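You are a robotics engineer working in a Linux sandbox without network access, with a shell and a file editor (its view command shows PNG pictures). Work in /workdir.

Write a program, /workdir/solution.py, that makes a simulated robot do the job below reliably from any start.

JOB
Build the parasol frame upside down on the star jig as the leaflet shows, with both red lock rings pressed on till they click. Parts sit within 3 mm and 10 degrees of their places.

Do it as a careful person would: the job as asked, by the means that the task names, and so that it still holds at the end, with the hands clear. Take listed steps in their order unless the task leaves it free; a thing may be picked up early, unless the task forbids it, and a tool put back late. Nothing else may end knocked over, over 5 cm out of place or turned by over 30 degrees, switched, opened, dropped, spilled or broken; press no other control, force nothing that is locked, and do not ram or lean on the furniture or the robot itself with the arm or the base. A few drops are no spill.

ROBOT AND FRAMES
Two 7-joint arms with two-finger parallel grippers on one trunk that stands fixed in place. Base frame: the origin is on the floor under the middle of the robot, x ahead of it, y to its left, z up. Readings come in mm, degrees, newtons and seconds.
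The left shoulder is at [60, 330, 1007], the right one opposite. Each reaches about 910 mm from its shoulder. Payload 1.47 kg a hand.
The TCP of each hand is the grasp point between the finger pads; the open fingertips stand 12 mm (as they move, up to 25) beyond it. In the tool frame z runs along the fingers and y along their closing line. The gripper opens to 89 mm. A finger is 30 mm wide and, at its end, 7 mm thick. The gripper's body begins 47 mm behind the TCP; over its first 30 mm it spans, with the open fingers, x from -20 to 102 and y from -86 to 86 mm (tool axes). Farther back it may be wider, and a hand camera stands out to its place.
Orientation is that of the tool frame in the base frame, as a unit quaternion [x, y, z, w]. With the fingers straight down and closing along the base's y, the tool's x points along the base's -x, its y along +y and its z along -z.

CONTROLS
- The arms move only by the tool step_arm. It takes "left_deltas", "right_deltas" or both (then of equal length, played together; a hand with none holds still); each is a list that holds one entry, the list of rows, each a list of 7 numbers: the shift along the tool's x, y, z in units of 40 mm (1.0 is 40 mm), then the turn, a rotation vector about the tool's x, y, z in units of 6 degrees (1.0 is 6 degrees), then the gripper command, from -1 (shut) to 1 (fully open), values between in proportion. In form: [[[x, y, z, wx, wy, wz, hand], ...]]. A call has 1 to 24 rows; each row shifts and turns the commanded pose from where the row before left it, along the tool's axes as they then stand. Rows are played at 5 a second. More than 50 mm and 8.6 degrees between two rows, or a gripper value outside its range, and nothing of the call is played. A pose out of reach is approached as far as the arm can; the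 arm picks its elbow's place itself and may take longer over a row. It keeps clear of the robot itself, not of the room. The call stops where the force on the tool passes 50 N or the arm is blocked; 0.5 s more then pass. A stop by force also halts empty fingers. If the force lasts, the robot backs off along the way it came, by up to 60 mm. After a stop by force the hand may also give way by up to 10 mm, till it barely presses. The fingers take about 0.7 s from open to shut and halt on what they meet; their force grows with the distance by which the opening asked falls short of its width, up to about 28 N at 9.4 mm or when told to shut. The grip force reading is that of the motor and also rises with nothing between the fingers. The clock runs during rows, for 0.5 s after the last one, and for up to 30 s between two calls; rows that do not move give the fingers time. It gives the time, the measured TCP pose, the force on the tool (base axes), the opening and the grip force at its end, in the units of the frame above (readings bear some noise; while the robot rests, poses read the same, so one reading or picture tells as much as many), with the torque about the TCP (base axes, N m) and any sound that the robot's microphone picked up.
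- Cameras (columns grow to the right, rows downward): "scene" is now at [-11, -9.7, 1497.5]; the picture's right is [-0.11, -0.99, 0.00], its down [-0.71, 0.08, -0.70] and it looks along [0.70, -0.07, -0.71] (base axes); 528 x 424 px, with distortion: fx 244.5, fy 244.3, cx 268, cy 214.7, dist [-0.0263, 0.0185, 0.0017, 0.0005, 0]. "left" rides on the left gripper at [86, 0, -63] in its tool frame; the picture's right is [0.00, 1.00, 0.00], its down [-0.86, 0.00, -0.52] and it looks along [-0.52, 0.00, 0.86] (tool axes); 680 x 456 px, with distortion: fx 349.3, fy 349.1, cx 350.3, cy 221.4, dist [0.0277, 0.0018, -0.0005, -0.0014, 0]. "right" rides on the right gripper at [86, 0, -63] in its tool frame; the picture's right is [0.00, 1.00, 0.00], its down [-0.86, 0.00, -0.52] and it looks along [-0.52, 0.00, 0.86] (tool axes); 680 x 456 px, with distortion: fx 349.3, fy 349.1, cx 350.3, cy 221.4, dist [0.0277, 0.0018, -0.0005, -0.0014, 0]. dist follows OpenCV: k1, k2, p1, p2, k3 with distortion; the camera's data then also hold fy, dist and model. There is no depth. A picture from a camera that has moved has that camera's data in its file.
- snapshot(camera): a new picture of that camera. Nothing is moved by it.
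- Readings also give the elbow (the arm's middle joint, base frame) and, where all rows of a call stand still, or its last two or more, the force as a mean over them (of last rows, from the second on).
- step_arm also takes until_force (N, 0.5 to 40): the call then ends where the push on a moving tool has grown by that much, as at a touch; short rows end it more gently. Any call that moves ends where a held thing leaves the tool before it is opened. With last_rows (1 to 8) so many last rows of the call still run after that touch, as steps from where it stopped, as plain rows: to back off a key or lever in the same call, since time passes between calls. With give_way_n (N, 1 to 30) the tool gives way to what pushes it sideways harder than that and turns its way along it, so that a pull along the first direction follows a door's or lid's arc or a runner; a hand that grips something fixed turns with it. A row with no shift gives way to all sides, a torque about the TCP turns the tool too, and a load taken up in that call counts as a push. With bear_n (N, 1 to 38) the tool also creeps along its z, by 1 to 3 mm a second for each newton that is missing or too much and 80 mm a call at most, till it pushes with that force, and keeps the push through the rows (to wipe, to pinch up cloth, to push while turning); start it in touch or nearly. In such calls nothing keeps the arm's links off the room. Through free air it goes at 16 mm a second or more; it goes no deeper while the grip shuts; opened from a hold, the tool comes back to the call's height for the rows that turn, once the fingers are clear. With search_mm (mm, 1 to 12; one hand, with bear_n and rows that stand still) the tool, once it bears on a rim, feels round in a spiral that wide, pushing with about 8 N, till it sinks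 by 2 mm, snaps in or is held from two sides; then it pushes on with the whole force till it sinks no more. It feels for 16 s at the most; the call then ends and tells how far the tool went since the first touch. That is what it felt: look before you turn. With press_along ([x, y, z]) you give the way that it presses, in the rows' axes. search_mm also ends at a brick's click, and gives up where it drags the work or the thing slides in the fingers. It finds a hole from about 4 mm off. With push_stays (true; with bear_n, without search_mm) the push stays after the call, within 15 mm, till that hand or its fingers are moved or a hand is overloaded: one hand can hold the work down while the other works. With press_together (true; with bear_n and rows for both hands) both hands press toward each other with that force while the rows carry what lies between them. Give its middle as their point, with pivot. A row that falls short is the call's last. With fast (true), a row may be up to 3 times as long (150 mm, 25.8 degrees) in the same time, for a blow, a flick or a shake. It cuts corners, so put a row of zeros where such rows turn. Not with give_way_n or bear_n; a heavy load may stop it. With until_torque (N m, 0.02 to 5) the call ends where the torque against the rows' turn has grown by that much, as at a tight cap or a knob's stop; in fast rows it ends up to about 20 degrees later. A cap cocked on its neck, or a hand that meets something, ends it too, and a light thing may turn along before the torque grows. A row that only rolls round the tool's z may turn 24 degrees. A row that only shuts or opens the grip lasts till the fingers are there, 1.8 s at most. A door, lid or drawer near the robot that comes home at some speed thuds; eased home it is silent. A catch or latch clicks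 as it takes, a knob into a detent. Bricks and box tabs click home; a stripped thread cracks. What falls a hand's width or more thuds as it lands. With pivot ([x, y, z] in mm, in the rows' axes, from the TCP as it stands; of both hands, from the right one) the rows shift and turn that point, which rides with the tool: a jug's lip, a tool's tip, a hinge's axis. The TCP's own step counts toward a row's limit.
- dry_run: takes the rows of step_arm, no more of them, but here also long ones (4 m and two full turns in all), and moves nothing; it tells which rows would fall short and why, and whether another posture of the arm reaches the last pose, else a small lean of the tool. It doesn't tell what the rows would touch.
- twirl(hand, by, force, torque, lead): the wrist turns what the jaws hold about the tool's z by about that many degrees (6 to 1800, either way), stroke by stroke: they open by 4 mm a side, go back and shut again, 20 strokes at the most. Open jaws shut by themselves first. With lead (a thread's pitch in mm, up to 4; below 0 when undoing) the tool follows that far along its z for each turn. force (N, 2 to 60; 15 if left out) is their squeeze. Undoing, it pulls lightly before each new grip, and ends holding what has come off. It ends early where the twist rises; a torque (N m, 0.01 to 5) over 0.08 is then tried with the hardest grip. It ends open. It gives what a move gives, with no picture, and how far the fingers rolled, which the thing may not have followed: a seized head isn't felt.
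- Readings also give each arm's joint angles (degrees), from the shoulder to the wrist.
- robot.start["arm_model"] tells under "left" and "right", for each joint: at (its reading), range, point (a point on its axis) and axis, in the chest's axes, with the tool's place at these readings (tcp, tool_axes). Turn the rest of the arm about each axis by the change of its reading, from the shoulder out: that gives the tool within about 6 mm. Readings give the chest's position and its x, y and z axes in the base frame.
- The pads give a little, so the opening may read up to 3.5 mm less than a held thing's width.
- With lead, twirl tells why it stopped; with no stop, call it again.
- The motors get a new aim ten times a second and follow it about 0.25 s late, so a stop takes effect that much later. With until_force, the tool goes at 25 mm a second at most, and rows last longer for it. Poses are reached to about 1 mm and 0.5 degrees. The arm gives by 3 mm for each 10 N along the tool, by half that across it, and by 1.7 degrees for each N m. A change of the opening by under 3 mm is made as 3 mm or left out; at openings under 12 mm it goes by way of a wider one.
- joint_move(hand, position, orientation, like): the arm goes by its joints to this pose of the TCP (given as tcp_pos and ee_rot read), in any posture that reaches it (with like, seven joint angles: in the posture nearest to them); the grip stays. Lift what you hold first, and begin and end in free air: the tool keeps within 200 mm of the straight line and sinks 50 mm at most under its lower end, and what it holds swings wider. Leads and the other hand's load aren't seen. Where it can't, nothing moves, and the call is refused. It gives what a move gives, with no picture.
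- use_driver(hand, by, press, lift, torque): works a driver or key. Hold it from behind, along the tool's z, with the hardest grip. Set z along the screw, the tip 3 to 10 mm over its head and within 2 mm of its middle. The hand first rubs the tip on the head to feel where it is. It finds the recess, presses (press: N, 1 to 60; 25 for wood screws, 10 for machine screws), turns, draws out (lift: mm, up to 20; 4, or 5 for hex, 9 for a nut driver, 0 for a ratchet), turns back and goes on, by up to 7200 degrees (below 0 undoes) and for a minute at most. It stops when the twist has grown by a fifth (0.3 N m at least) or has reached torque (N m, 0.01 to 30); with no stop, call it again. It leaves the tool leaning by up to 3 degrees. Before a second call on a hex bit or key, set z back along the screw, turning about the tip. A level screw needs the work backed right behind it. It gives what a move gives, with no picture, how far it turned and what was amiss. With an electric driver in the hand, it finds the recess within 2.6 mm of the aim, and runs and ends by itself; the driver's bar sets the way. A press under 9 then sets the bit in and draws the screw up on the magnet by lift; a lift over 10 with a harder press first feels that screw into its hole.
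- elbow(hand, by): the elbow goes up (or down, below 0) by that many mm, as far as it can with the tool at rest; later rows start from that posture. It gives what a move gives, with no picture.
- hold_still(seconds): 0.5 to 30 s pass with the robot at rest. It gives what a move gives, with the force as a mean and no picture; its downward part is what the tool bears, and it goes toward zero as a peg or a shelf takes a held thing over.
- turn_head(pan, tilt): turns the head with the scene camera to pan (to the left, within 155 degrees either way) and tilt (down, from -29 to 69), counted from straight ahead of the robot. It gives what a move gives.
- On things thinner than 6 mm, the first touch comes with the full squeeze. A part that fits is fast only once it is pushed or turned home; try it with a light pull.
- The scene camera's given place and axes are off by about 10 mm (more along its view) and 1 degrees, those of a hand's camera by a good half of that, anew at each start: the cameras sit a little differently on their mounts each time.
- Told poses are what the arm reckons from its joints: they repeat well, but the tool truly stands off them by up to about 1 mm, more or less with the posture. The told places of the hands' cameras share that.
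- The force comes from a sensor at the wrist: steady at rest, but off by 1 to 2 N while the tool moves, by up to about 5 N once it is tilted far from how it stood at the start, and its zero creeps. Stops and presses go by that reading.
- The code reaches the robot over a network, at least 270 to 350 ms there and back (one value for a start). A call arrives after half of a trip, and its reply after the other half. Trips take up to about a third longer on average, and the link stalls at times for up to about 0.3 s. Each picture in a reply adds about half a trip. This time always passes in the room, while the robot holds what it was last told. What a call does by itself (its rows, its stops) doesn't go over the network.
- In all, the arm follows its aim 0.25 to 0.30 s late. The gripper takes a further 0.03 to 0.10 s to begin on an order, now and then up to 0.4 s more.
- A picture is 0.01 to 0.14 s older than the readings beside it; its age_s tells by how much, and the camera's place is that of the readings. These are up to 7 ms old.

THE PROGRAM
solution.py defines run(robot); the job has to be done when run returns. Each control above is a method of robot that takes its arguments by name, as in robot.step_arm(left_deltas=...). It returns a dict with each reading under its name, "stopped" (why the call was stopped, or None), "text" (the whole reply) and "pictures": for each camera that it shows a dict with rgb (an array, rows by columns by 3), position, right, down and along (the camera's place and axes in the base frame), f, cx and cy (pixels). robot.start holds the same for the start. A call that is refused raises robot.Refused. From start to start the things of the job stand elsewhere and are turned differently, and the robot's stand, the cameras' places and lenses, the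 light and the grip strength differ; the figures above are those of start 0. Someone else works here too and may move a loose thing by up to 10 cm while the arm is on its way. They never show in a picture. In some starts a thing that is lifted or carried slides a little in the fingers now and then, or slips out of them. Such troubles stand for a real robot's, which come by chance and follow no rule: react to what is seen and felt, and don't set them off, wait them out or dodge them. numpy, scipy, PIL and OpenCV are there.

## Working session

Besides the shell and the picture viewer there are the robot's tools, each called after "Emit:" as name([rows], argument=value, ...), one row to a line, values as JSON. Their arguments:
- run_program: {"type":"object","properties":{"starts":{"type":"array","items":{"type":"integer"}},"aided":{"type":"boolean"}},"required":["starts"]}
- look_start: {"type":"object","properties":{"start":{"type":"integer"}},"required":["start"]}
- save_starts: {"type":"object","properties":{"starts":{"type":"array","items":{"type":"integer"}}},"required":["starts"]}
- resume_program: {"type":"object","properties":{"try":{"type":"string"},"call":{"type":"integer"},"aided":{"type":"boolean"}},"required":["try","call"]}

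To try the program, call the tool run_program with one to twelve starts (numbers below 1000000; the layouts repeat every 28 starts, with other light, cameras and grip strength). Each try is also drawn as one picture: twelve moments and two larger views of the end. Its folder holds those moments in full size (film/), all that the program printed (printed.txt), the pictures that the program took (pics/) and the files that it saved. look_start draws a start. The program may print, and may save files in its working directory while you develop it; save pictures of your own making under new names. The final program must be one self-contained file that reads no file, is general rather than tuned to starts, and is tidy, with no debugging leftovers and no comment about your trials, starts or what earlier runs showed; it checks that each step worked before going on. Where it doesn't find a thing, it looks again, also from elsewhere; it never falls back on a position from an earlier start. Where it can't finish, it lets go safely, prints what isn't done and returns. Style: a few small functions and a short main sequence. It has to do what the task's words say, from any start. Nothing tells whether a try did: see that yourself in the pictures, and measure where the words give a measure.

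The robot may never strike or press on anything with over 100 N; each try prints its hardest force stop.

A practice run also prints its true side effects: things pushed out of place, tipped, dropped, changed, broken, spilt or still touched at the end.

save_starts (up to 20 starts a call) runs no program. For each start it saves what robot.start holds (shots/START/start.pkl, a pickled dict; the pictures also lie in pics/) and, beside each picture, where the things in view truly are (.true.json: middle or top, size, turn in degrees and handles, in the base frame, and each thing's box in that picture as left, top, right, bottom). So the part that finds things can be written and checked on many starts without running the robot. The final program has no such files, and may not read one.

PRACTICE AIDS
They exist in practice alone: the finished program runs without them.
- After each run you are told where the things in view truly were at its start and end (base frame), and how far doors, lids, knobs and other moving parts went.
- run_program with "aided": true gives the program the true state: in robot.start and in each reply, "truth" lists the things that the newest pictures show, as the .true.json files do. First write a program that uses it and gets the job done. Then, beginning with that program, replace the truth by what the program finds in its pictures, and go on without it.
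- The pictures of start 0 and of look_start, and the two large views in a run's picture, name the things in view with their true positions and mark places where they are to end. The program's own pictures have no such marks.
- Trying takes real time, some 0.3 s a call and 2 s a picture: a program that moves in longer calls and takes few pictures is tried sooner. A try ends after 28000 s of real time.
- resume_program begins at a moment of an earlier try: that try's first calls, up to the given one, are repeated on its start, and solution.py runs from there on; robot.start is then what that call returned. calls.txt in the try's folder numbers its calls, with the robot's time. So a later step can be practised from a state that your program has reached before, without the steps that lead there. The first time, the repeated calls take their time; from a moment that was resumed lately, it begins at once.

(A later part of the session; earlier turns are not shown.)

```bash
cd /workdir && cat src/d_rods.py src/e_rods.py src/f_main.py
```

```text
# ---------------------------------------------------------------- seeing ribs and stretchers

def steeliness(rgb):
    """High on a rib's dark grey, against wood, green and light grey alike."""
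    return np.log(np.sqrt(rgb[..., 2] + 0.1) / (rgb[..., :2].max(-1) + 0.1))


def paleness(rgb):
    """High on white and silver, and nothing on wood, lit or not."""
    return rgb[..., 2] - 0.6 * rgb[..., 0]


def whiteness(rgb):
    return rgb.min(-1)


def along_rib(x):
    """Points on the middle line of a rib."""
    return np.stack([x, 0 * x, x ** 2 / 455], -1)


class Rod:
    """A rib or a stretcher. Its frame lies in its T-pin, with x along it and y along the pin, as it rests in its rack.

    Its cues are (points, shade, width, contrast): where streaks of that width show or, with a contrast below 0, do not.
    """

    def __init__(self, name, shaft, ends, cues, middle, rest, girth):
        self.name, self.shaft, self.ends, self.marks, self.cues = name, shaft, ends, [shaft] + ends, cues
        self.middle, self.rest, self.girth = np.array(middle), rest, girth


SHAFT = np.r_[26:68:4.0, 90:143:4.0]
POCKET, CAP = np.array([76.7, 0, 23.5]), np.array([149.4, 0, 49.4])
PIN = Marks([(0, -2.5, 0), (0, 2.5, 0)], Y, X, paleness, 0.05, width=1.6, run=0.5)
RIB = Rod("rib", Marks(along_rib(SHAFT), unit(along_rib(SHAFT + 1) - along_rib(SHAFT)), Y, steeliness, 0.1, width=3),
          [PIN, Marks(POCKET + 6 * X, Y, X, brightness, 0.1, width=1.2, run=1),
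           Marks([(146, -0.4, 47.5), (146, 0.4, 47.5)], Y, -X, brightness, 0.15, run=0.5)],
          [(along_rib(SHAFT[::2]), steeliness, 3, 0.2), (POCKET + 4 * X * [[-1], [1]], whiteness, 9, 0.33), (CAP[None], whiteness, 7, 0.65)],
          middle=(77.2, 0, 17), rest=13.9, girth=3)
NECK = Marks(X * np.c_[[3, 5, 7, 9]], X, Y, paleness, 0.08, width=2.4, run=1)
STRETCHER = Rod("stretcher", Marks(X * np.arange(6, 78, 3)[:, None], X, Y, paleness, 0.05, width=2.4),
                [PIN, Marks(84.2 * X, Y, X, paleness, 0.08, run=0.5)],
                [(X * np.arange(0, 83, 6.8)[:, None], paleness, 2.4, 0.12), (X * np.c_[[-14, -7, 91, 98]], paleness, 2.4, -0.12)],
                middle=(42, 0, 0), rest=15.2, girth=2.4)


def spot_rods(view, part, stance):
    """Rough poses of what looks like the part, when it lies as the stance has it but for its place and its yaw."""
    below = np.r_[view.camera[:2, 3], carry(stance, part.middle)[2]]
    rgb, cues = view.plan(below, 300, 1)[0], []
    for points, shade, width, contrast in part.cues:
        image = blur(np.nan_to_num(shade(rgb), nan=np.nanmedian(shade(rgb))), width / 6)
        streaks = cv2.dilate(cv2.morphologyEx(image, cv2.MORPH_TOPHAT, np.ones((int(width) * 2 + 1,) * 2)), np.ones((3, 3)))
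        image = blur(np.clip(2 * streaks / contrast - np.sign(contrast) + (contrast < 0), 0, 1).astype(np.float32), 1)
        cues.append((image, (points - part.middle) @ stance[:3, :3].T))

    def seen(image, offset):
        """The image where a point at this offset from the part's middle shows, for each place of that middle."""
        zoom = 1 / (1 - offset[2] / (view.camera[2, 3] - below[2]))
        return cv2.warpAffine(image, np.c_[2 * zoom * np.eye(2), 300 + zoom * (offset[:2] - 280)], best.shape, flags=cv2.WARP_INVERSE_MAP)

    best, yaws = np.zeros((2, 281, 281), np.float32)
    for yaw in range(0, 360, 2):
        score = np.prod([sum(seen(image, offset) for offset in carry(turn(Z * yaw), offsets)) / len(offsets) for image, offsets in cues], 0)
        yaws[score > best], best = yaw, np.maximum(best, score)
    poses = []
    for row, column in sorted(np.argwhere((best > 0.4) & (best == cv2.dilate(best, np.ones((5, 5))))), key=lambda at: -best[tuple(at)]):
        pose = shift(below + [2 * column - 280, 2 * row - 280, 0]) @ turn(Z * yaws[row, column])
        if all(length(place_of(pose - other)) > 12 for other in poses):
            poses.append(pose)
    lie = shift(-place_of(stance)) @ stance @ shift(-part.middle)
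    return [[pose @ turn(Z * way) @ lie for way in ([0] if part is RIB else [0, 180])] for pose in poses[:12]]


def match(view, part, pose):
    """The share of the part's shaft, and of its ends, that the view shows at this pose."""
    return (agreeing(view, pose, [part.shaft]) / len(part.shaft.points),
            agreeing(view, pose, part.ends, 1.2) / sum(len(marks.points) for marks in part.ends))


def shown(view, part, pose):
    shaft, ends = match(view, part, pose)
    return shaft > 0.6 and ends > 0.35


def find_rods(view, part, level):
    """The poses of the parts of this kind that rest in the view."""
    found = []
    for ways in spot_rods(view, part, shift(Z * level)):
        poses = [fit_marks([view], part.marks, pose, [4, 4, 0, 0, 0, 6], (5, 3, 2)) for pose in ways]
        pose = max(poses, key=lambda pose: sum(match(view, part, pose)))
        if shown(view, part, pose):
            found.append(pose)
    return found
# ---------------------------------------------------------------- handling ribs and stretchers

HAND_BOXES = np.array([[(-22, -52, -77), (102, 52, -47)], [(-30, -52, -160), (30, 52, -77)],
                       [(-56, -17, -115), (-33, 17, -78)], [(-15, -20, -47), (15, 20, 24.4)]])


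def clearance(pose, points):
    """How near the hand in this pose comes to the points."""
    points = carry(inv(pose), points)[:, None]
    return length(np.maximum(HAND_BOXES[:, 0] - points, points - HAND_BOXES[:, 1]).clip(0)).min()


def rod_seat(part, spoke):
    """A rod's place in the jig's frame."""
    height, slope = (COLLAR, 0) if part is RIB else (SHOULDER, 22)
    return turn(Z * 60 * spoke) @ shift(10.9, 0, height + 7.3) @ turn(Y * slope)


def rod_grip(arm, part, pose, spoke):
    """The easiest way to bring a rod to its seat: its pose in the hand, and how it is tilted when it is let go."""
    if part is RIB:
        grips = [(shift(along_rib(np.array(88 + pitch / 4)) - 9 * Z) @ hand(0, pitch) @ shift(-CORNER), abs(pitch - 10))
                 for pitch in range(-10, 31, 5)]
    else:
        grips = [(shift(38, 0, -8) @ hand(0, pitch) @ shift(-CORNER), abs(pitch - 30)) for pitch in range(20, 51, 5)]
    post, ways = carry(arm.jig, Z * np.arange(POST_TOP, 60, -8)[:, None]), []
    for (grip, lean), lift, roll in itertools.product(grips, range(2, 27, 6) if part is RIB else [2], (0, -5, 5)):
        tilt = turn(Y * -lift) @ turn(X * roll)
        place = arm.jig @ rod_seat(part, spoke) @ tilt @ grip
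        strain = max(map(arm.strain, (pose @ grip, shift(Z * 70) @ pose @ grip, place, shift(Z * 20) @ place)))
        if strain < 0.97 and clearance(place, post) > 8:
            ways.append((strain ** 2 + lift / 10 + abs(roll) / 4 + lean / 40, inv(grip), tilt))
    if not ways:
        raise Trouble("its place is out of reach")
    return min(ways, key=lambda way: way[0])[1:]


def find_rod(arm, part):
    """The pose of a rod that rests in its rack."""
    arm.robot.tag = "find " + part.name  # dev
    for lookout in lookouts(arm):
        rods = find_rods(arm.look_at(lookout, 330), part, arm.jig[2, 3] + part.rest)
        rods = [pose for pose in rods if length(place_of(pose - arm.jig)) > 100]
        if rods:
            return min(rods, key=lambda pose: length(place_of(pose - arm.jig)))
    raise Trouble("none was found")


def squared(held):
    """A rod's pose in the hand, once the pads have centred it and set it square."""
    return shift(place_of(held) * [1, 0, 1]) @ turn(Y * -bearing(held[::2, 0])) @ turn(X * 180)


def take_rod(arm, part, pose, held):
    """Picks the rod up. Returns its pose in the hand."""
    arm.robot.tag = "pre " + part.name  # dev
    arm.grip = OPEN
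    arm.travel(shift(Z * 45) @ pose @ inv(held))
    view = arm.look()
    seen = fit_marks([view], part.marks, pose, [4, 4, 0, 0, 0, 3], (7, 4, 2))
    log('pre', six(inv(pose) @ seen), match(view, part, seen))
    if not shown(view, part, seen):
        raise Trouble("it has moved")
    arm.grip = 15
    return squared(inv(shut_on(arm, part, seen @ inv(held), 2)) @ seen)


def rod_in_hand(view, part, held):
    """Where the held rod sits, by the view: it may be off centre, or have turned between the pads."""
    pads = carry(inv(held), 15 * Z)
    return inv(view.tool) @ fit_marks([view], part.marks, view.tool @ held, [3, 1, 0, 0, 0, 0], (7, 4, 2), pads)


def insert(arm, part, held, spoke, tilt):
    """Lays the held rod's pin into its slot, tries it with a light pull, and lets go."""
    arm.robot.tag = f"high {part.name} {spoke}"  # dev
    seat = rod_seat(part, spoke) @ tilt
    arm.travel(arm.aloft(arm.jig @ seat @ inv(held)))
    out, across = (sight_jig(arm, arm.look()) @ turn(Z * 60 * spoke))[:3, :2].T
    for outward, aside in arm.robot.offsets(part, spoke):
        arm.go(shift(Z * 21 + 1.5 * out) @ arm.jig @ seat @ inv(held), step=30)
        arm.robot.tag, arm.robot.extra = f"inhand {part.name} {spoke}", dict(held=held, S=seat)  # dev
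        view = arm.look()
        jig, seen = sight_jig(arm, view), rod_in_hand(view, part, held)
        F = jig @ turn(Z * 60 * spoke)  # dev
        log('in hand', six(inv(held) @ seen), match(view, part, view.tool @ seen))
        held = shift(Y * (seen - held)[1, 3]) @ held
        goal, pin = shift(outward * out + aside * across) @ jig @ seat @ inv(held), place_of(held)
        arm.go(shift(Z * 10.5 + 1.5 * out) @ goal, step=10)
        arm.settle(shift(Z * 7.5) @ goal, pin)
        log('  pin ', carry(inv(F) @ arm.pose, pin), arm.force @ F[:3, :3])
        short = arm.feel(shift(-13 * Z) @ arm.aim, 4, step=1.2)
        log('  down', short, carry(inv(F) @ arm.pose, pin), arm.force @ F[:3, :3])
        seated, free = arm.aim, arm.force
        arm.go(shift(3.5 * out) @ seated, step=1)
        caught = (free - arm.force) @ out
        log('  pull', caught, carry(inv(F) @ arm.pose, pin), arm.force @ F[:3, :3])
        arm.go(seated, step=5)
        break
    arm.fingers(13)
    arm.go(shift(Z * 40) @ arm.aim, step=20)


def bring_rod(arm, part, spoke, astray):
    pose = find_rod(arm, part) if astray is None else astray
    held, tilt = rod_grip(arm, part, pose, spoke)
    log('plan', six(held), six(tilt))
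    insert(arm, part, take_rod(arm, part, pose, held), spoke, tilt)


def eye_shows(view, seat):
    """Whether a stretcher's bright end shows in the pocket: a spot that is darker on three sides."""
    spots = 83 * X + np.linspace(-2.5, 2.5, 15)[:, None, None] * X + np.linspace(-2, 2, 13)[:, None] * Y
    middle, *about = (brightness(view.colours(view.pixels(carry(seat, spots + by)))) for by in (0 * X, 2.3 * X, 2 * Y, -2 * Y))
    log('eye', (middle - np.max(about, 0)).max(), np.median(brightness(view.colours(view.pixels(carry(seat, X * np.arange(55, 72)[:, None] + Y * np.array([0, 7, -7])[:, None, None])))), 1))
    return (middle - np.max(about, 0)).max() > 0.08


def on_spoke(arm, part, spoke):
    """Whether a rod sits where it belongs; and its pose, if there is one on this spoke at all."""
    arm.robot.tag = f"after {part.name} {spoke}"  # dev
    view = arm.look_at(carry(arm.jig @ rod_seat(part, spoke), 40 * X), 225)
    seat = sight_jig(arm, view) @ rod_seat(part, spoke)
    pose = fit_marks([view], part.marks, seat, [4, 4, 0, 0, 0, 3], (7, 4, 2))
    log('on_spoke', six(inv(seat) @ pose), match(view, part, pose), agreeing(view, pose, [PIN], 1.2), agreeing(view, pose, [NECK], 1.2))
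    part is RIB or eye_shows(view, seat)  # dev
    if not (shown(view, part, pose) if part is RIB else agreeing(view, pose, [PIN, NECK], 1.2) > 3):
        return False, None
    return (abs(place_of(inv(seat) @ pose)) < [2, 2.5, 1]).all(), pose
# ---------------------------------------------------------------- the job

def let_go(arm):
    """Puts back what the hand still holds, opens it and lifts it clear."""
    if arm.grip == 0 and arm.opening > 0.8:
        with contextlib.suppress(Trouble, arm.robot.Refused):
            arm.travel(shift(Z * 30) @ arm.taken_at)
            arm.feel(arm.taken_at, 3)
    arm.fingers(min(max(arm.opening + 10, arm.grip), OPEN))
    arm.reach(arm.aloft(arm.aim), step=20)


def persist(arm, name, attempts):
    """Makes one attempt after another till one works. After a trouble it lets go and makes sure of the jig."""
    for attempt in attempts:
        try:
            if attempt():
                return
        except (Trouble, arm.robot.Refused) as trouble:
            print(f"{name}: {trouble}")
            log('TROUBLE', name, trouble)
            let_go(arm)
            try:
                arm.robot.tag = "check"  # dev
                sight_jig(arm, arm.look_at(place_of(arm.jig), 330))
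            except Trouble:
                find_jig(arm)
    raise Trouble(f"{name}: no attempt worked")


def install(arm, part, seat):
    """Brings a part to its seat, again and again till it is seen there."""
    bring, inspect = (bring_rod, on_spoke) if isinstance(part, Rod) else (bring_round, on_post)

    def mend():
        home, astray = inspect(arm, part, seat)
        return home or bring(arm, part, seat, astray)

    persist(arm, part.name, [lambda: bring(arm, part, seat, None)] + [mend] * 7)


def lock(arm, height):
    persist(arm, "lock ring", [lambda: press(arm, height) or True] * 3)


def begin(arm, other):
    other.park()
    find_jig(arm)


def steps(arm, other, hub, rod, height):
    """One tier of the frame, as (what it is, step, its arguments)."""
    return [(f"finding the jig with the {arm.side} arm", begin, arm, other), (hub.name, install, arm, hub, height),
            *((f"{rod.name} {spoke + 1}", install, arm, rod, spoke) for spoke in range(6)),
            (f"ring on the {hub.name}", install, arm, RING, height + CROWN), (f"locking the {hub.name}", lock, arm, height + CROWN)]


def run(robot):
    left, right = Arm(robot, "left"), Arm(robot, "right")
    to_do = steps(left, right, NOTCH, RIB, COLLAR) + steps(right, left, RUNNER, STRETCHER, SHOULDER)
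    to_do = robot.prepare(to_do, left, right)  # dev
    try:
        while to_do:
            _, step, *arguments = to_do[0]
            step(*arguments)
            robot.done(to_do[0], left, right)  # dev
            to_do.pop(0)
    except (Trouble, robot.Refused) as trouble:
        print(f"Stopped at {trouble}. Not done:", ", ".join(name for name, *_ in to_do))
    for arm in (left, right):
        with contextlib.suppress(Trouble, robot.Refused):
            arm.park()
```

```bash
cd /workdir && cat dev.py
```

```text
"""dev helpers: recording robot, view loading, drawing"""
import sys,pickle,os,time,glob,json
sys.path.insert(0,'/workdir')
import numpy as np, cv2
import sol
from sol import *
np.set_printoptions(precision=2,suppress=True,linewidth=170)
LOG=[]
def log(*a):
    with open('log.txt','a') as f: print(*a,file=f)
class Rec:
    """wraps robot; logs calls"""
    Refused=None; extra=None; tag=''
    def __init__(s,robot): s._r=robot; s.start=robot.start; s.Refused=robot.Refused; s.n=0; s.truth=None; s.last=robot.start; s.npic=0
    def __getattr__(s,name):
        f=getattr(s._r,name)
        def g(**kw):
            r=f(**kw); s.n+=1
            if r.get('truth'): s.truth=r['truth']
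            if name not in('snapshot','dry_run'):
                s.last=r
                h='left' if ('left_deltas' in kw or kw.get('hand')=='left') else 'right'
                rows=kw.get(h+'_deltas',[[]])[0]
                snd=[l for l in r['text'].split('\n') if 'sound' in l.lower() or 'snap' in l.lower() or 'click' in l.lower() or 'thud' in l.lower()]
                log(f"#{s.n} {name} {h} n={len(rows)}",{k:v for k,v in kw.items() if 'deltas' not in k} or '',f"t={r['clock']}",r[h+'_tcp_pos'],'F',r[h+'_ft_force'],'w',r[h+'_width'],'gf',r[h+'_finger_force'],'j',[round(j) for j in r[h+'_joint angles']],(r['stopped'] or '')[:60],snd or '')
            return r
        return g
_look=Arm.look
def look(self):
    r=self.robot.snapshot(camera=self.side); pic=r['pictures'][self.side]
    v=View(pic,self); n=self.robot.npic; self.robot.npic+=1; v.n=n
    tag=getattr(self.robot,'tag','')
    cv2.imwrite(f'v{n:03d}.png',pic['rgb'][:,:,::-1])
    pickle.dump(dict(pic={k:x for k,x in pic.items() if k!='rgb'},side=self.side,mount=self.mount,white=self.white,pose=self.pose,opening=self.opening,truth=r.get('truth'),tag=tag,call=self.robot.n,jig=getattr(self,'jig',None),extra=getattr(self.robot,'extra',None)),open(f'v{n:03d}.pkl','wb'))
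    log(f"#{self.robot.n} look v{n:03d} {self.side} {tag}")
    return v
Arm.look=look
class A: pass
def load(f,mount=None,white=None):
    f=f[:-4] if f.endswith(('.pkl','.png')) else f
    d=pickle.load(open(f+'.pkl','rb')); a=A(); a.__dict__.update(d)
    if mount is not None: a.mount=mount
    if white is not None: a.white=white
    pic=dict(d['pic']); pic['rgb']=cv2.imread(f+'.png')[:,:,::-1]
    v=View(pic,a); v.d=d; v.raw=pic['rgb']; v.name=f; return v
def views(run,tag=None):
    out=[]
    for f in sorted(glob.glob(run+'/v[0-9]*.pkl')):
        d=pickle.load(open(f,'rb'))
        if tag is None or d['tag'].startswith(tag): out.append(load(f))
    return out
def bgr(rgb,gain=170,gam=.75): return (255*np.clip(np.nan_to_num(rgb[:,:,::-1],nan=.0)*gain/255,0,1)**gam).astype(np.uint8).copy()
def crop(v,P,half=50,sc=3,pts=(),text=''):
    c=np.rint(v.pixels(np.array(P,float))).astype(int); M=np.float32([[sc,0,sc*(half-c[0])],[0,sc,sc*(half-c[1])]])
    im=cv2.warpAffine(bgr(v.rgb),M,(int(2*half*sc),int(2*half*sc)),flags=cv2.INTER_CUBIC)
    for p,col in pts:
        for q in np.reshape(p,(-1,2)): cv2.circle(im,tuple(np.rint((q@M[:,:2].T+M[:,2])*8).astype(int)),6,col,-1,cv2.LINE_AA,3)
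    cv2.putText(im,text,(3,13),0,.42,(0,255,255),1); return im
def mosaic(ims,out='a',n=None):
    ims=[i if i.ndim==3 else cv2.cvtColor(i,cv2.COLOR_GRAY2BGR) for i in ims]
    n=n or max(1,1900//ims[0].shape[1]); rows=[]
    for i in range(0,len(ims),n):
        H=max(a.shape[0] for a in ims[i:i+n]); rows.append(np.hstack([np.pad(a,((0,H-a.shape[0]+2),(0,2),(0,0))) for a in ims[i:i+n]]))
    W=max(r.shape[1] for r in rows)
    cv2.imwrite('/workdir/pics/'+out+'.png',np.vstack([np.pad(r,((0,0),(0,W-r.shape[1]),(0,0))) for r in rows]))
def six(T): return np.r_[place_of(T),rotation_of(T)]
def things(truth,name):
    t=truth['things'] if isinstance(truth,dict) else truth
    return [x for x in t if name in x['name']]
def overlay(v,part,T,text='',W=150,shade=False):
    corner,size,shown,valid=part.patch(v,T); sc=W/size
    g=(np.stack(np.meshgrid(range(W),range(W)),-1)+.5)/sc-.5+corner
    im=bgr(cv2.remap(v.rgb,g.astype(np.float32),None,cv2.INTER_CUBIC),gam=.55)
    if shade: im=cv2.cvtColor(cv2.resize((shown[...,0]*130+shown[...,1]*130+~valid[...,0]*60).clip(0,255).astype(np.uint8),(W,W),interpolation=cv2.INTER_CUBIC),cv2.COLOR_GRAY2BGR)
    f=cv2.resize(part.draw(v,T,corner,size),(W*2,W*2),interpolation=cv2.INTER_LINEAR)
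    if shade<2:
      for o,col in ((f[...,1]>.5,(255,255,0)),(f.sum(2)>.5,(0,255,255))):
        for c in cv2.findContours(o.astype(np.uint8),cv2.RETR_LIST,cv2.CHAIN_APPROX_NONE)[0]: cv2.polylines(im,[c*4],True,col,1,cv2.LINE_AA,3)
    cv2.putText(im,text,(2,11),0,.38,(255,255,255),1); return im
PARTS={'notch':NOTCH,'runner':RUNNER,'ring':RING}
sol.log=log; sol.six=six
def tr(R,name,near=None):
    t=things(R.truth,name) if R.truth else []
    if near is not None and t: t=[min(t,key=lambda t:length(np.array(t['centre'])-near))]
    return [(t['centre'],t['yaw'],t.get('tilt'),t['foot_top_z']) for t in t]
def save(R,name,*arms):
    pickle.dump((R.n,[{k:v for k,v in a.__dict__.items() if k!='robot'} for a in arms]),open(name+'.ck','wb')); log('CHECK',name,R.n)
def restore(R,f,*arms):
    n,ds=pickle.load(open('/workdir/runs/'+f+'.ck','rb')); R.n=n
    for a,d in zip(arms,ds): a.__dict__.update(d)
import traceback
class Dev(Rec):
    """hooks used by the '# dev' lines"""
    first=0; last_step=99; ck=None; skip=()
    def offsets(s,part,spoke): return [(0,0)]
    def prepare(s,todo,L,Rt):
        if s.ck: restore(s,s.ck,L,Rt)
        return [t for i,t in enumerate(todo) if s.first<=i<=s.last_step and i not in s.skip]
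    def done(s,step,L,Rt):
        name,f,a,*r=step
        if f is install:
            part,k=r
            if isinstance(part,Rod):
                S=a.jig@rod_seat(part,k); t=tr(s,part.name,carry(S,part.middle))
                if t: t=t[0]; log('RES',name,carry(inv(a.jig@turn(Z*60*k)),t[0]).round(1),t[3],round(wrap(t[1]-bearing(S[:,0]))),t[2],'hubs',s.hubs())
            else: log('RES',name,tr(s,part.name,carry(a.jig,Z*k)),'hubs',s.hubs())
        if name in('notch','rib 6','locking the notch','runner','stretcher 6'): save(s,name.replace(' ',''),L,Rt)
    def hubs(s):
        if not s.truth or not things(s.truth,'jig'): return
        j=things(s.truth,'jig')[0]
        return [round(wrap(t['yaw']-j['yaw'],60)) for n in('notch','runner') for t in things(s.truth,n) if length(np.array(t['centre'][:2])-j['centre'][:2])<5]
def go(R):
    try: sol.run(R)
    except Exception as e: print('CRASH',repr(e)[:100]); log('CRASH',traceback.format_exc())
```

Emit:
run_program(starts=[0,10], aided=true)

```text
start 0: the program ran to its end; ended at 986 s after 479 calls; force stops 0; side effects: none; picture: runs/025_start0/film.png
truly, at the start (base frame, mm): star jig middle [615.0, -65.0, 797.0], turned -90.0 degrees; wide notch middle [452.0, 213.0, 750.0], turned 8.0 degrees; wide runner middle [688.0, -441.0, 767.0], turned 123.0 degrees; curved rib middle [630.0, 266.0, 785.0], turned 1.0 degrees; silver stretcher middle [621.0, -293.0, 761.0], turned -9.0 degrees; curved rib middle [631.0, 240.0, 785.0], turned 1.0 degrees; silver stretcher middle [617.0, -318.0, 761.0], turned -9.0 degrees; curved rib middle [631.0, 214.0, 785.0], turned 1.0 degrees; silver stretcher middle [613.0, -344.0, 761.0], turned -9.0 degrees; curved rib middle [631.0, 188.0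, 785.0], turned 1.0 degrees; silver stretcher middle [609.0, -370.0, 761.0], turned -9.0 degrees; curved rib middle [631.0, 162.0, 785.0], turned 1.0 degrees; silver stretcher middle [605.0, -395.0, 761.0], turned -9.0 degrees; curved rib middle [632.0, 136.0, 785.0], turned 1.0 degrees; silver stretcher middle [601.0, -421.0, 761.0], turned -9.0 degrees; red lock ring middle [505.0, 289.0, 751.0], turned 98.0 degrees
truly, at the end (base frame, mm): star jig middle [614.0, -64.0, 797.0], turned -90.0 degrees; wide notch middle [614.0, -64.0, 770.0], turned -90.0 degrees; wide runner middle [614.0, -64.0, 826.0], turned 150.0 degrees; curved rib middle [689.0, -107.0, 793.0], turned -30.0 degrees; silver stretcher middle [656.0, -40.0, 800.0], turned 30.0 degrees; curved rib middle [614.0, -149.0, 792.0], turned -90.0 degrees; silver stretcher middle [614.0, -16.0, 800.0], turned 89.0 degrees; curved rib middle [541.0, -107.0, 792.0], turned -150.0 degrees; silver stretcher middle [572.0, -40.0, 800.0], turned 150.0 degrees; curved rib middle [541.0, -22.0, 792.0], turned 150.0 degrees; silver stretcher middle [572.0, -88.0, 800.0], turned -150.0 degrees; curved rib middle [615.0, 21.0, 792.0], turned 90.0 degrees; silver stretcher middle [614.0, -113.0, 800.0], turned -90.0 degrees; curved rib middle [688.0, -22.0, 792.0], turned 30.0 degrees; silver stretcher middle [657.0, -89.0, 800.0], turned -30.0 degrees; red lock ring middle [614.0, -64.0, 775.0], turned 33.0 degrees
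ring: the fingers are empty

start 10: the program ran to its end; ended at 982 s after 468 calls; force stops 0; side effects: none; picture: runs/025_start10/film.png
truly, at the start (base frame, mm): star jig middle [665.0, -65.0, 797.0], turned -90.0 degrees; wide notch middle [511.0, 302.0, 755.0], turned -163.0 degrees; wide runner middle [494.0, -334.0, 758.0], turned 31.0 degrees; curved rib middle [670.0, 278.0, 785.0], turned 0.0 degrees; silver stretcher middle [713.0, -294.0, 761.0], turned 1.0 degrees; curved rib middle [670.0, 252.0, 785.0], turned 0.0 degrees; silver stretcher middle [713.0, -320.0, 761.0], turned 1.0 degrees; curved rib middle [669.0, 226.0, 785.0], turned 0.0 degrees; curved rib middle [669.0, 200.0, 785.0], turned 0.0 degrees; silver stretcher middle [714.0, -372.0, 761.0], turned 1.0 degrees; curved rib middle [669.0, 174.0, 785.0], turned 0.0 degrees; silver stretcher middle [714.0, -398.0, 761.0], turned 1.0 degrees; curved rib middle [669.0, 148.0, 785.0], turned 0.0 degrees; silver stretcher middle [715.0, -424.0, 761.0], turned 1.0 degrees; red lock ring middle [671.0, 273.0, 753.0], turned 146.0 degrees; red lock ring middle [600.0, -321.0, 753.0], turned -89.0 degrees
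truly, at the end (base frame, mm): star jig middle [665.0, -65.0, 797.0], turned -90.0 degrees; wide notch middle [666.0, -65.0, 770.0], turned 31.0 degrees; wide runner middle [665.0, -65.0, 826.0], turned 92.0 degrees; curved rib middle [740.0, -107.0, 793.0], turned -30.0 degrees; silver stretcher middle [707.0, -41.0, 800.0], turned 30.0 degrees; curved rib middle [666.0, -150.0, 792.0], turned -90.0 degrees; silver stretcher middle [665.0, -16.0, 800.0], turned 89.0 degrees; curved rib middle [592.0, -107.0, 792.0], turned -150.0 degrees; silver stretcher middle [623.0, -41.0, 800.0], turned 150.0 degrees; curved rib middle [592.0, -23.0, 792.0], turned 150.0 degrees; silver stretcher middle [623.0, -89.0, 800.0], turned -150.0 degrees; curved rib middle [666.0, 20.0, 792.0], turned 90.0 degrees; silver stretcher middle [665.0, -114.0, 800.0], turned -90.0 degrees; curved rib middle [739.0, -22.0, 793.0], turned 30.0 degrees; silver stretcher middle [708.0, -89.0, 800.0], turned -30.0 degrees; red lock ring middle [666.0, -65.0, 775.0], turned 176.0 degrees
runner: it has moved
```

```bash
cd /workdir && for s in 0 10; do echo == $s; grep -E "RES|TROUBLE|CRASH|snap|pull|^eye|on_spoke|on_post|thread|^cal|left the tool" runs/025_start$s/log.txt | cut -c1-200; done
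```

```text
== 0
cal [ 2.28 -0.51  0.18 -0.28  0.63  0.31] 869 [614.86 -64.74 745.76]
thread [0. 0. 0.] 50.463077330162854 [-1.2  0.4 -0.6]
thread [1.6 0.  0. ] 53.066249825716014 [-1.1  0.2  0.2]
thread [-1.29  0.94  0.  ] 4.982626472401854 [ 1.  -1.2  0.4]
on_post [ 0.56  0.15 13.9   0.    0.   -0.35] 0.08928492
RES notch [([615.0, -64.0, 770.0], -90.0, 0, [760.0, 780.0])] hubs [0]
  pull 2.748289490698233 [11.53 -0.7  18.5 ] [-2.3   0.77  2.52]
on_spoke [-1.15 -0.47 -0.   -0.    0.    0.35] (1.0, 1.0) 2 3
RES rib 1 [85.4  0.6 46.2] [765.0, 820.0] 0 0 hubs [-1]
  pull 4.29990491868024 [11.67  0.12 18.24] [-4.08 -0.    3.12]
on_spoke [ 0.46 -0.4   0.   -0.   -0.    0.34] (0.88, 0.6) 2 1
RES rib 2 [87.1 -0.4 47.2] [766.0, 820.0] 0 0 hubs [-2]
  pull 7.008315460577477 [12.35 -0.33 20.42] [-8.37  1.29 -1.36]
on_spoke [ 0.57 -0.2   0.   -0.   -0.    0.08] (1.0, 1.0) 2 1
RES rib 3 [86.4 -0.1 47.2] [766.0, 820.0] 0 0 hubs [-2]
  pull 3.53264790147956 [11.63 -0.23 16.77] [-4.15  0.79  2.92]
on_spoke [ 0.74 -0.23  0.   -0.    0.    0.06] (0.88, 0.6) 2 1
RES rib 4 [86.3 -0.3 47.2] [766.0, 820.0] 0 0 hubs [-1]
  pull 4.893427112964881 [12.7   0.04 20.19] [-5.38 -4.3   1.56]
on_spoke [-0.56  0.02  0.    0.   -0.    0.12] (1.0, 1.0) 2 0
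RES rib 5 [86.1  0.6 47.2] [765.0, 820.0] 0 0 hubs [0]
  pull 5.2276627480588695 [12.75 -0.06 19.69] [-5.89  0.18 -0.84]
on_spoke [-0.55  0.18  0.   -0.   -0.   -0.18] (1.0, 0.8) 2 1
RES rib 6 [85.9  0.2 47.2] [766.0, 820.0] 0 0 hubs [-1]
#215 step_arm left n=24  t=447.8 [572.5, 60.3, 924.3] F [-0.4, 0.1, -0.4] w 0.0 gf 18.0 j [-105, -13, 133, 124, 12, 21, 33] stopped in row 19 (left hand): the held thing left the tool; ['heard: thud']
TROUBLE ring the fingers are empty
on_post [ 0.02  0.05 25.07  0.   -0.   -0.85] 122.48369
thread [0. 0. 0.] 4.332109417565023 [-1.   0.4  0.1]
on_post [ 0.53 -0.66 25.58  0.   -0.   -4.4 ] 0.03967925
RES ring on the notch [([615.0, -64.0, 776.0], 33.0, 0, [772.0, 780.0])] hubs [0]
#260 step_arm left n=5  t=539.1 [608.4, -59.1, 806.7] F [-2.5, 0.9, 18.3] w 22.0 gf 0.5 j [-97, -54, 128, 104, 121, 27, -91]  ['heard: snap']
snap True [-2.5  0.9 18.3]
cal [ 4.51 -0.03 12.99 -0.4   0.48  0.07] 795 [615.   -64.13 746.56]
thread [0. 0. 0.] 5.5422622234346735 [ 1.7 -0.8  0. ]
on_post [ 0.43  0.04 61.31  0.   -0.   -0.02] 0.18734851
RES runner [([614.0, -64.0, 826.0], 150.0, 0, [808.0, 844.0])] hubs [0, 0]
  pull 8.38063608195914 [11.61  0.03 68.78] [-7.54 -0.27  1.72]
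on_spoke [ 0.18  0.45 -0.    0.   -0.    0.72] (0.375, 1.0) 2 4
eye 0.42449778 [0.96 0.88 0.85]
RES stretcher 1 [49.2  0.9 53.4] [783.0, 817.0] 0 21 hubs [0, 1]
  pull 3.199964606962395 [11.97 -0.   68.5 ] [-3.4 -0.7 -1. ]
on_spoke [-0.19 -0.61  0.   -0.   -0.    1.54] (0.2916666666666667, 0.6666666666666666) 2 4
eye 0.64596206 [0.84 1.04 0.84]
RES stretcher 2 [50.3  0.8 53.4] [783.0, 817.0] 0 21 hubs [0, 0]
  pull 4.408315966408418 [11.36  0.92 69.3 ] [-5.18 -1.61 -1.52]
on_spoke [ 0.83  0.33  0.    0.   -0.   -0.32] (1.0, 0.6666666666666666) 2 4
eye 0.41018176 [1.39 0.97 1.02]
RES stretcher 3 [51.6  0.9 53.4] [783.0, 817.0] 0 21 hubs [-1, 1]
  pull 6.793577352658454 [11.8   0.2  69.27] [-7.74  0.77 -1.92]
on_spoke [ 0.97 -0.1   0.    0.   -0.   -0.97] (0.3333333333333333, 1.0) 2 4
eye 0.42245567 [0.82 1.03 0.95]
RES stretcher 4 [51.4 -0.7 53.4] [783.0, 817.0] 0 21 hubs [-1, -1]
  pull 4.399582430243791 [11.17 -0.07 68.32] [-4.5  0.8  0.3]
on_spoke [ 0.87 -0.06  0.   -0.   -0.   -0.03] (0.75, 1.0) 2 4
eye 0.5082906 [1.17 0.8  1.05]
RES stretcher 5 [51.2 -0.9 53.4] [783.0, 817.0] 0 21 hubs [0, 0]
  pull 5.200689922022903 [11.39  0.64 69.04] [-5.44 -1.18  0.12]
on_spoke [ 0.68 -0.02  0.    0.   -0.   -0.07] (0.375, 1.0) 2 4
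eye 0.3503042 [0.98 0.86 0.83]
RES stretcher 6 [50.1 -0.1 53.4] [783.0, 817.0] 0 21 hubs [0, 2]
thread [0. 0. 0.] 5.014818487508423 [ 0.8  0.7 -1.1]
on_post [-0.2   0.08 72.63 -0.    0.   -1.81] 0.22631396
RES ring on the runner [([614.0, -64.0, 775.0], 33.0, 0, [771.0, 779.0])] hubs [0, 1]
#476 step_arm right n=5  t=977.0 [608.4, -68.1, 854.7] F [-2.6, -2.7, 16.5] w 22.0 gf 0.6 j [-25, 34, 46, 115, -122, 8, 96]  ['heard: snap']
snap True [-2.6 -2.7 16.5]
== 10
cal [ 1.69 -2.06 -7.76 -0.46  0.05 -0.53] 791 [665.82 -65.84 747.03]
thread [0. 0. 0.] 0 [-0.7  0.6  3.2]
on_post [ 0.72  0.13 14.05 -0.    0.   60.41] 0.095843874
RES notch [([665.0, -65.0, 770.0], 30.0, 0, [760.0, 780.0])] hubs [0]
  pull 3.1275946829847507 [13.09  0.13 17.55] [-2.69  0.3   1.83]
on_spoke [-1.65 -0.97 -0.    0.   -0.    0.36] (1.0, 1.0) 2 3
RES rib 1 [84.7 -0.5 45. ] [765.0, 820.0] 0 0 hubs [-4]
  pull 2.807595400861444 [12.63  0.27 18.59] [-3.41 -0.68  1.99]
on_spoke [-0.85 -0.94  0.   -0.   -0.    0.64] (0.8, 0.6) 2 0
RES rib 2 [85.3  0.4 45. ] [765.0, 820.0] 0 0 hubs [-3]
  pull 3.7180310859402375 [13.75  0.58 19.91] [-3.77  0.96 -0.38]
on_spoke [-0.6  -0.52  0.    0.   -0.    0.36] (1.0, 1.0) 2 1
RES rib 3 [86.4  0.  45. ] [765.0, 820.0] 0 0 hubs [-2]
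  pull 3.6531078611492287 [12.09 -0.59 21.  ] [-3.07 -1.68  0.6 ]
on_spoke [-0.15  0.5   0.   -0.    0.   -0.17] (0.84, 1.0) 2 0
RES rib 4 [86.2 -0.5 46. ] [765.0, 820.0] 0 0 hubs [1]
  pull 4.0003938804981924 [12.01  0.52 17.32] [-2.57 -0.1   3.62]
on_spoke [-0.56 -0.81 -0.    0.    0.    0.12] (1.0, 1.0) 2 0
RES rib 5 [85.8 -2.1 46. ] [765.0, 820.0] 0 0 hubs [0]
  pull 7.450368655986883 [12.86  0.02 17.83] [-6.02  0.33  3.98]
on_spoke [-1.72 -1.    0.    0.    0.    0.17] (1.0, 1.0) 2 0
RES rib 6 [84.3 -1.1 45. ] [765.0, 820.0] 0 0 hubs [-1]
thread [0. 0. 0.] 5.7734956828837145 [-0.3 -0.4  1.1]
on_post [ 0.09 -1.04 25.34  0.    0.   -0.16] 0.04521001
RES ring on the notch [([665.0, -66.0, 776.0], 175.0, 0, [772.0, 780.0])] hubs [-1]
#231 step_arm left n=5  t=484.4 [659.9, -62.0, 808.5] F [-2.1, 2.2, 17.8] w 22.0 gf 0.3 j [44, 47, -21, 100, -40, -16, 50]  ['heard: snap']
snap True [-2.1  2.2 17.8]
cal [ 2.49 -1.82  9.68 -0.12 -0.06  0.33] 807 [665.17 -64.85 746.27]
TROUBLE runner it has moved
on_post [-0.03  0.31 61.4  -0.   -0.   10.31] 1.0369749
thread [0. 0. 0.] 5.970776334983912 [-0.1  1.   1.2]
on_post [ 0.61 -0.27 61.33 -0.   -0.    0.32] 0.17526208
RES runner [([665.0, -65.0, 826.0], 90.0, 0, [808.0, 844.0])] hubs [-1, 0]
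  pull 10.368966302709111 [10.95  0.01 67.11] [-10.26   0.64   2.92]
on_spoke [ 0.42 -0.37  0.   -0.   -0.    1.06] (0.25, 0.6666666666666666) 2 4
eye 0.4637838 [0.99 0.91 0.89]
RES stretcher 1 [49.4 -1.6 53.7] [783.0, 817.0] 0 21 hubs [-1, -1]
  pull 5.48945681707564 [10.64 -0.65 67.09] [-5.69  2.51  2.22]
on_spoke [ 0.6  -0.58  0.    0.    0.    0.31] (0.25, 1.0) 2 4
eye 0.7110407 [0.79 0.89 0.71]
RES stretcher 2 [48.4 -0.6 53.7] [783.0, 817.0] 0 21 hubs [-2, -4]
  pull 4.278397433243164 [11.14  0.61 67.22] [-4.79 -0.9   0.19]
on_spoke [0.91 0.22 0.   0.   0.   0.12] (1.0, 1.0) 2 4
eye 0.509147 [1.32 0.85 0.86]
RES stretcher 3 [50.1  2.  53.7] [783.0, 817.0] 0 21 hubs [-2, 0]
  pull 7.898366074088834 [10.95 -0.35 68.46] [-8.5   2.29  0.5 ]
on_spoke [ 0.89 -0.37  0.    0.    0.   -0.81] (0.375, 1.0) 2 4
eye 0.4445234 [0.8  0.98 0.88]
RES stretcher 4 [52.   0.8 53.7] [783.0, 817.0] 0 21 hubs [-1, -2]
  pull 4.097416975133928 [10.12 -0.1  67.81] [-6.2   1.12 -0.3 ]
on_spoke [ 0.9  -0.37 -0.   -0.    0.   -0.3 ] (0.7916666666666666, 1.0) 2 4
eye 0.5749094 [1.23 0.79 1.04]
RES stretcher 5 [52.8 -0.7 53.7] [783.0, 817.0] 0 21 hubs [-1, -1]
  pull 8.094321236302807 [10.44  0.72 68.01] [-7.77 -2.73  2.  ]
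on_spoke [ 0.57  0.03  0.   -0.   -0.   -0.4 ] (0.625, 1.0) 2 4
eye 0.47872913 [1.1  0.94 0.92]
RES stretcher 6 [51.1 -1.5 53.7] [783.0, 817.0] 0 21 hubs [1, 2]
thread [0. 0. 0.] 0 [-0.3 -0.6  4. ]
on_post [ 0.52  0.08 72.75  0.   -0.    8.75] 0.23382774
RES ring on the runner [([666.0, -65.0, 775.0], 176.0, 0, [771.0, 779.0])] hubs [1, 3]
#465 step_arm right n=5  t=972.2 [658.3, -66.5, 854.5] F [-2.5, -1.4, 17.3] w 22.4 gf 0.8 j [-3, 33, 24, 106, -112, 8, 101]  ['heard: snap']
snap True [-2.5 -1.4 17.3]
```

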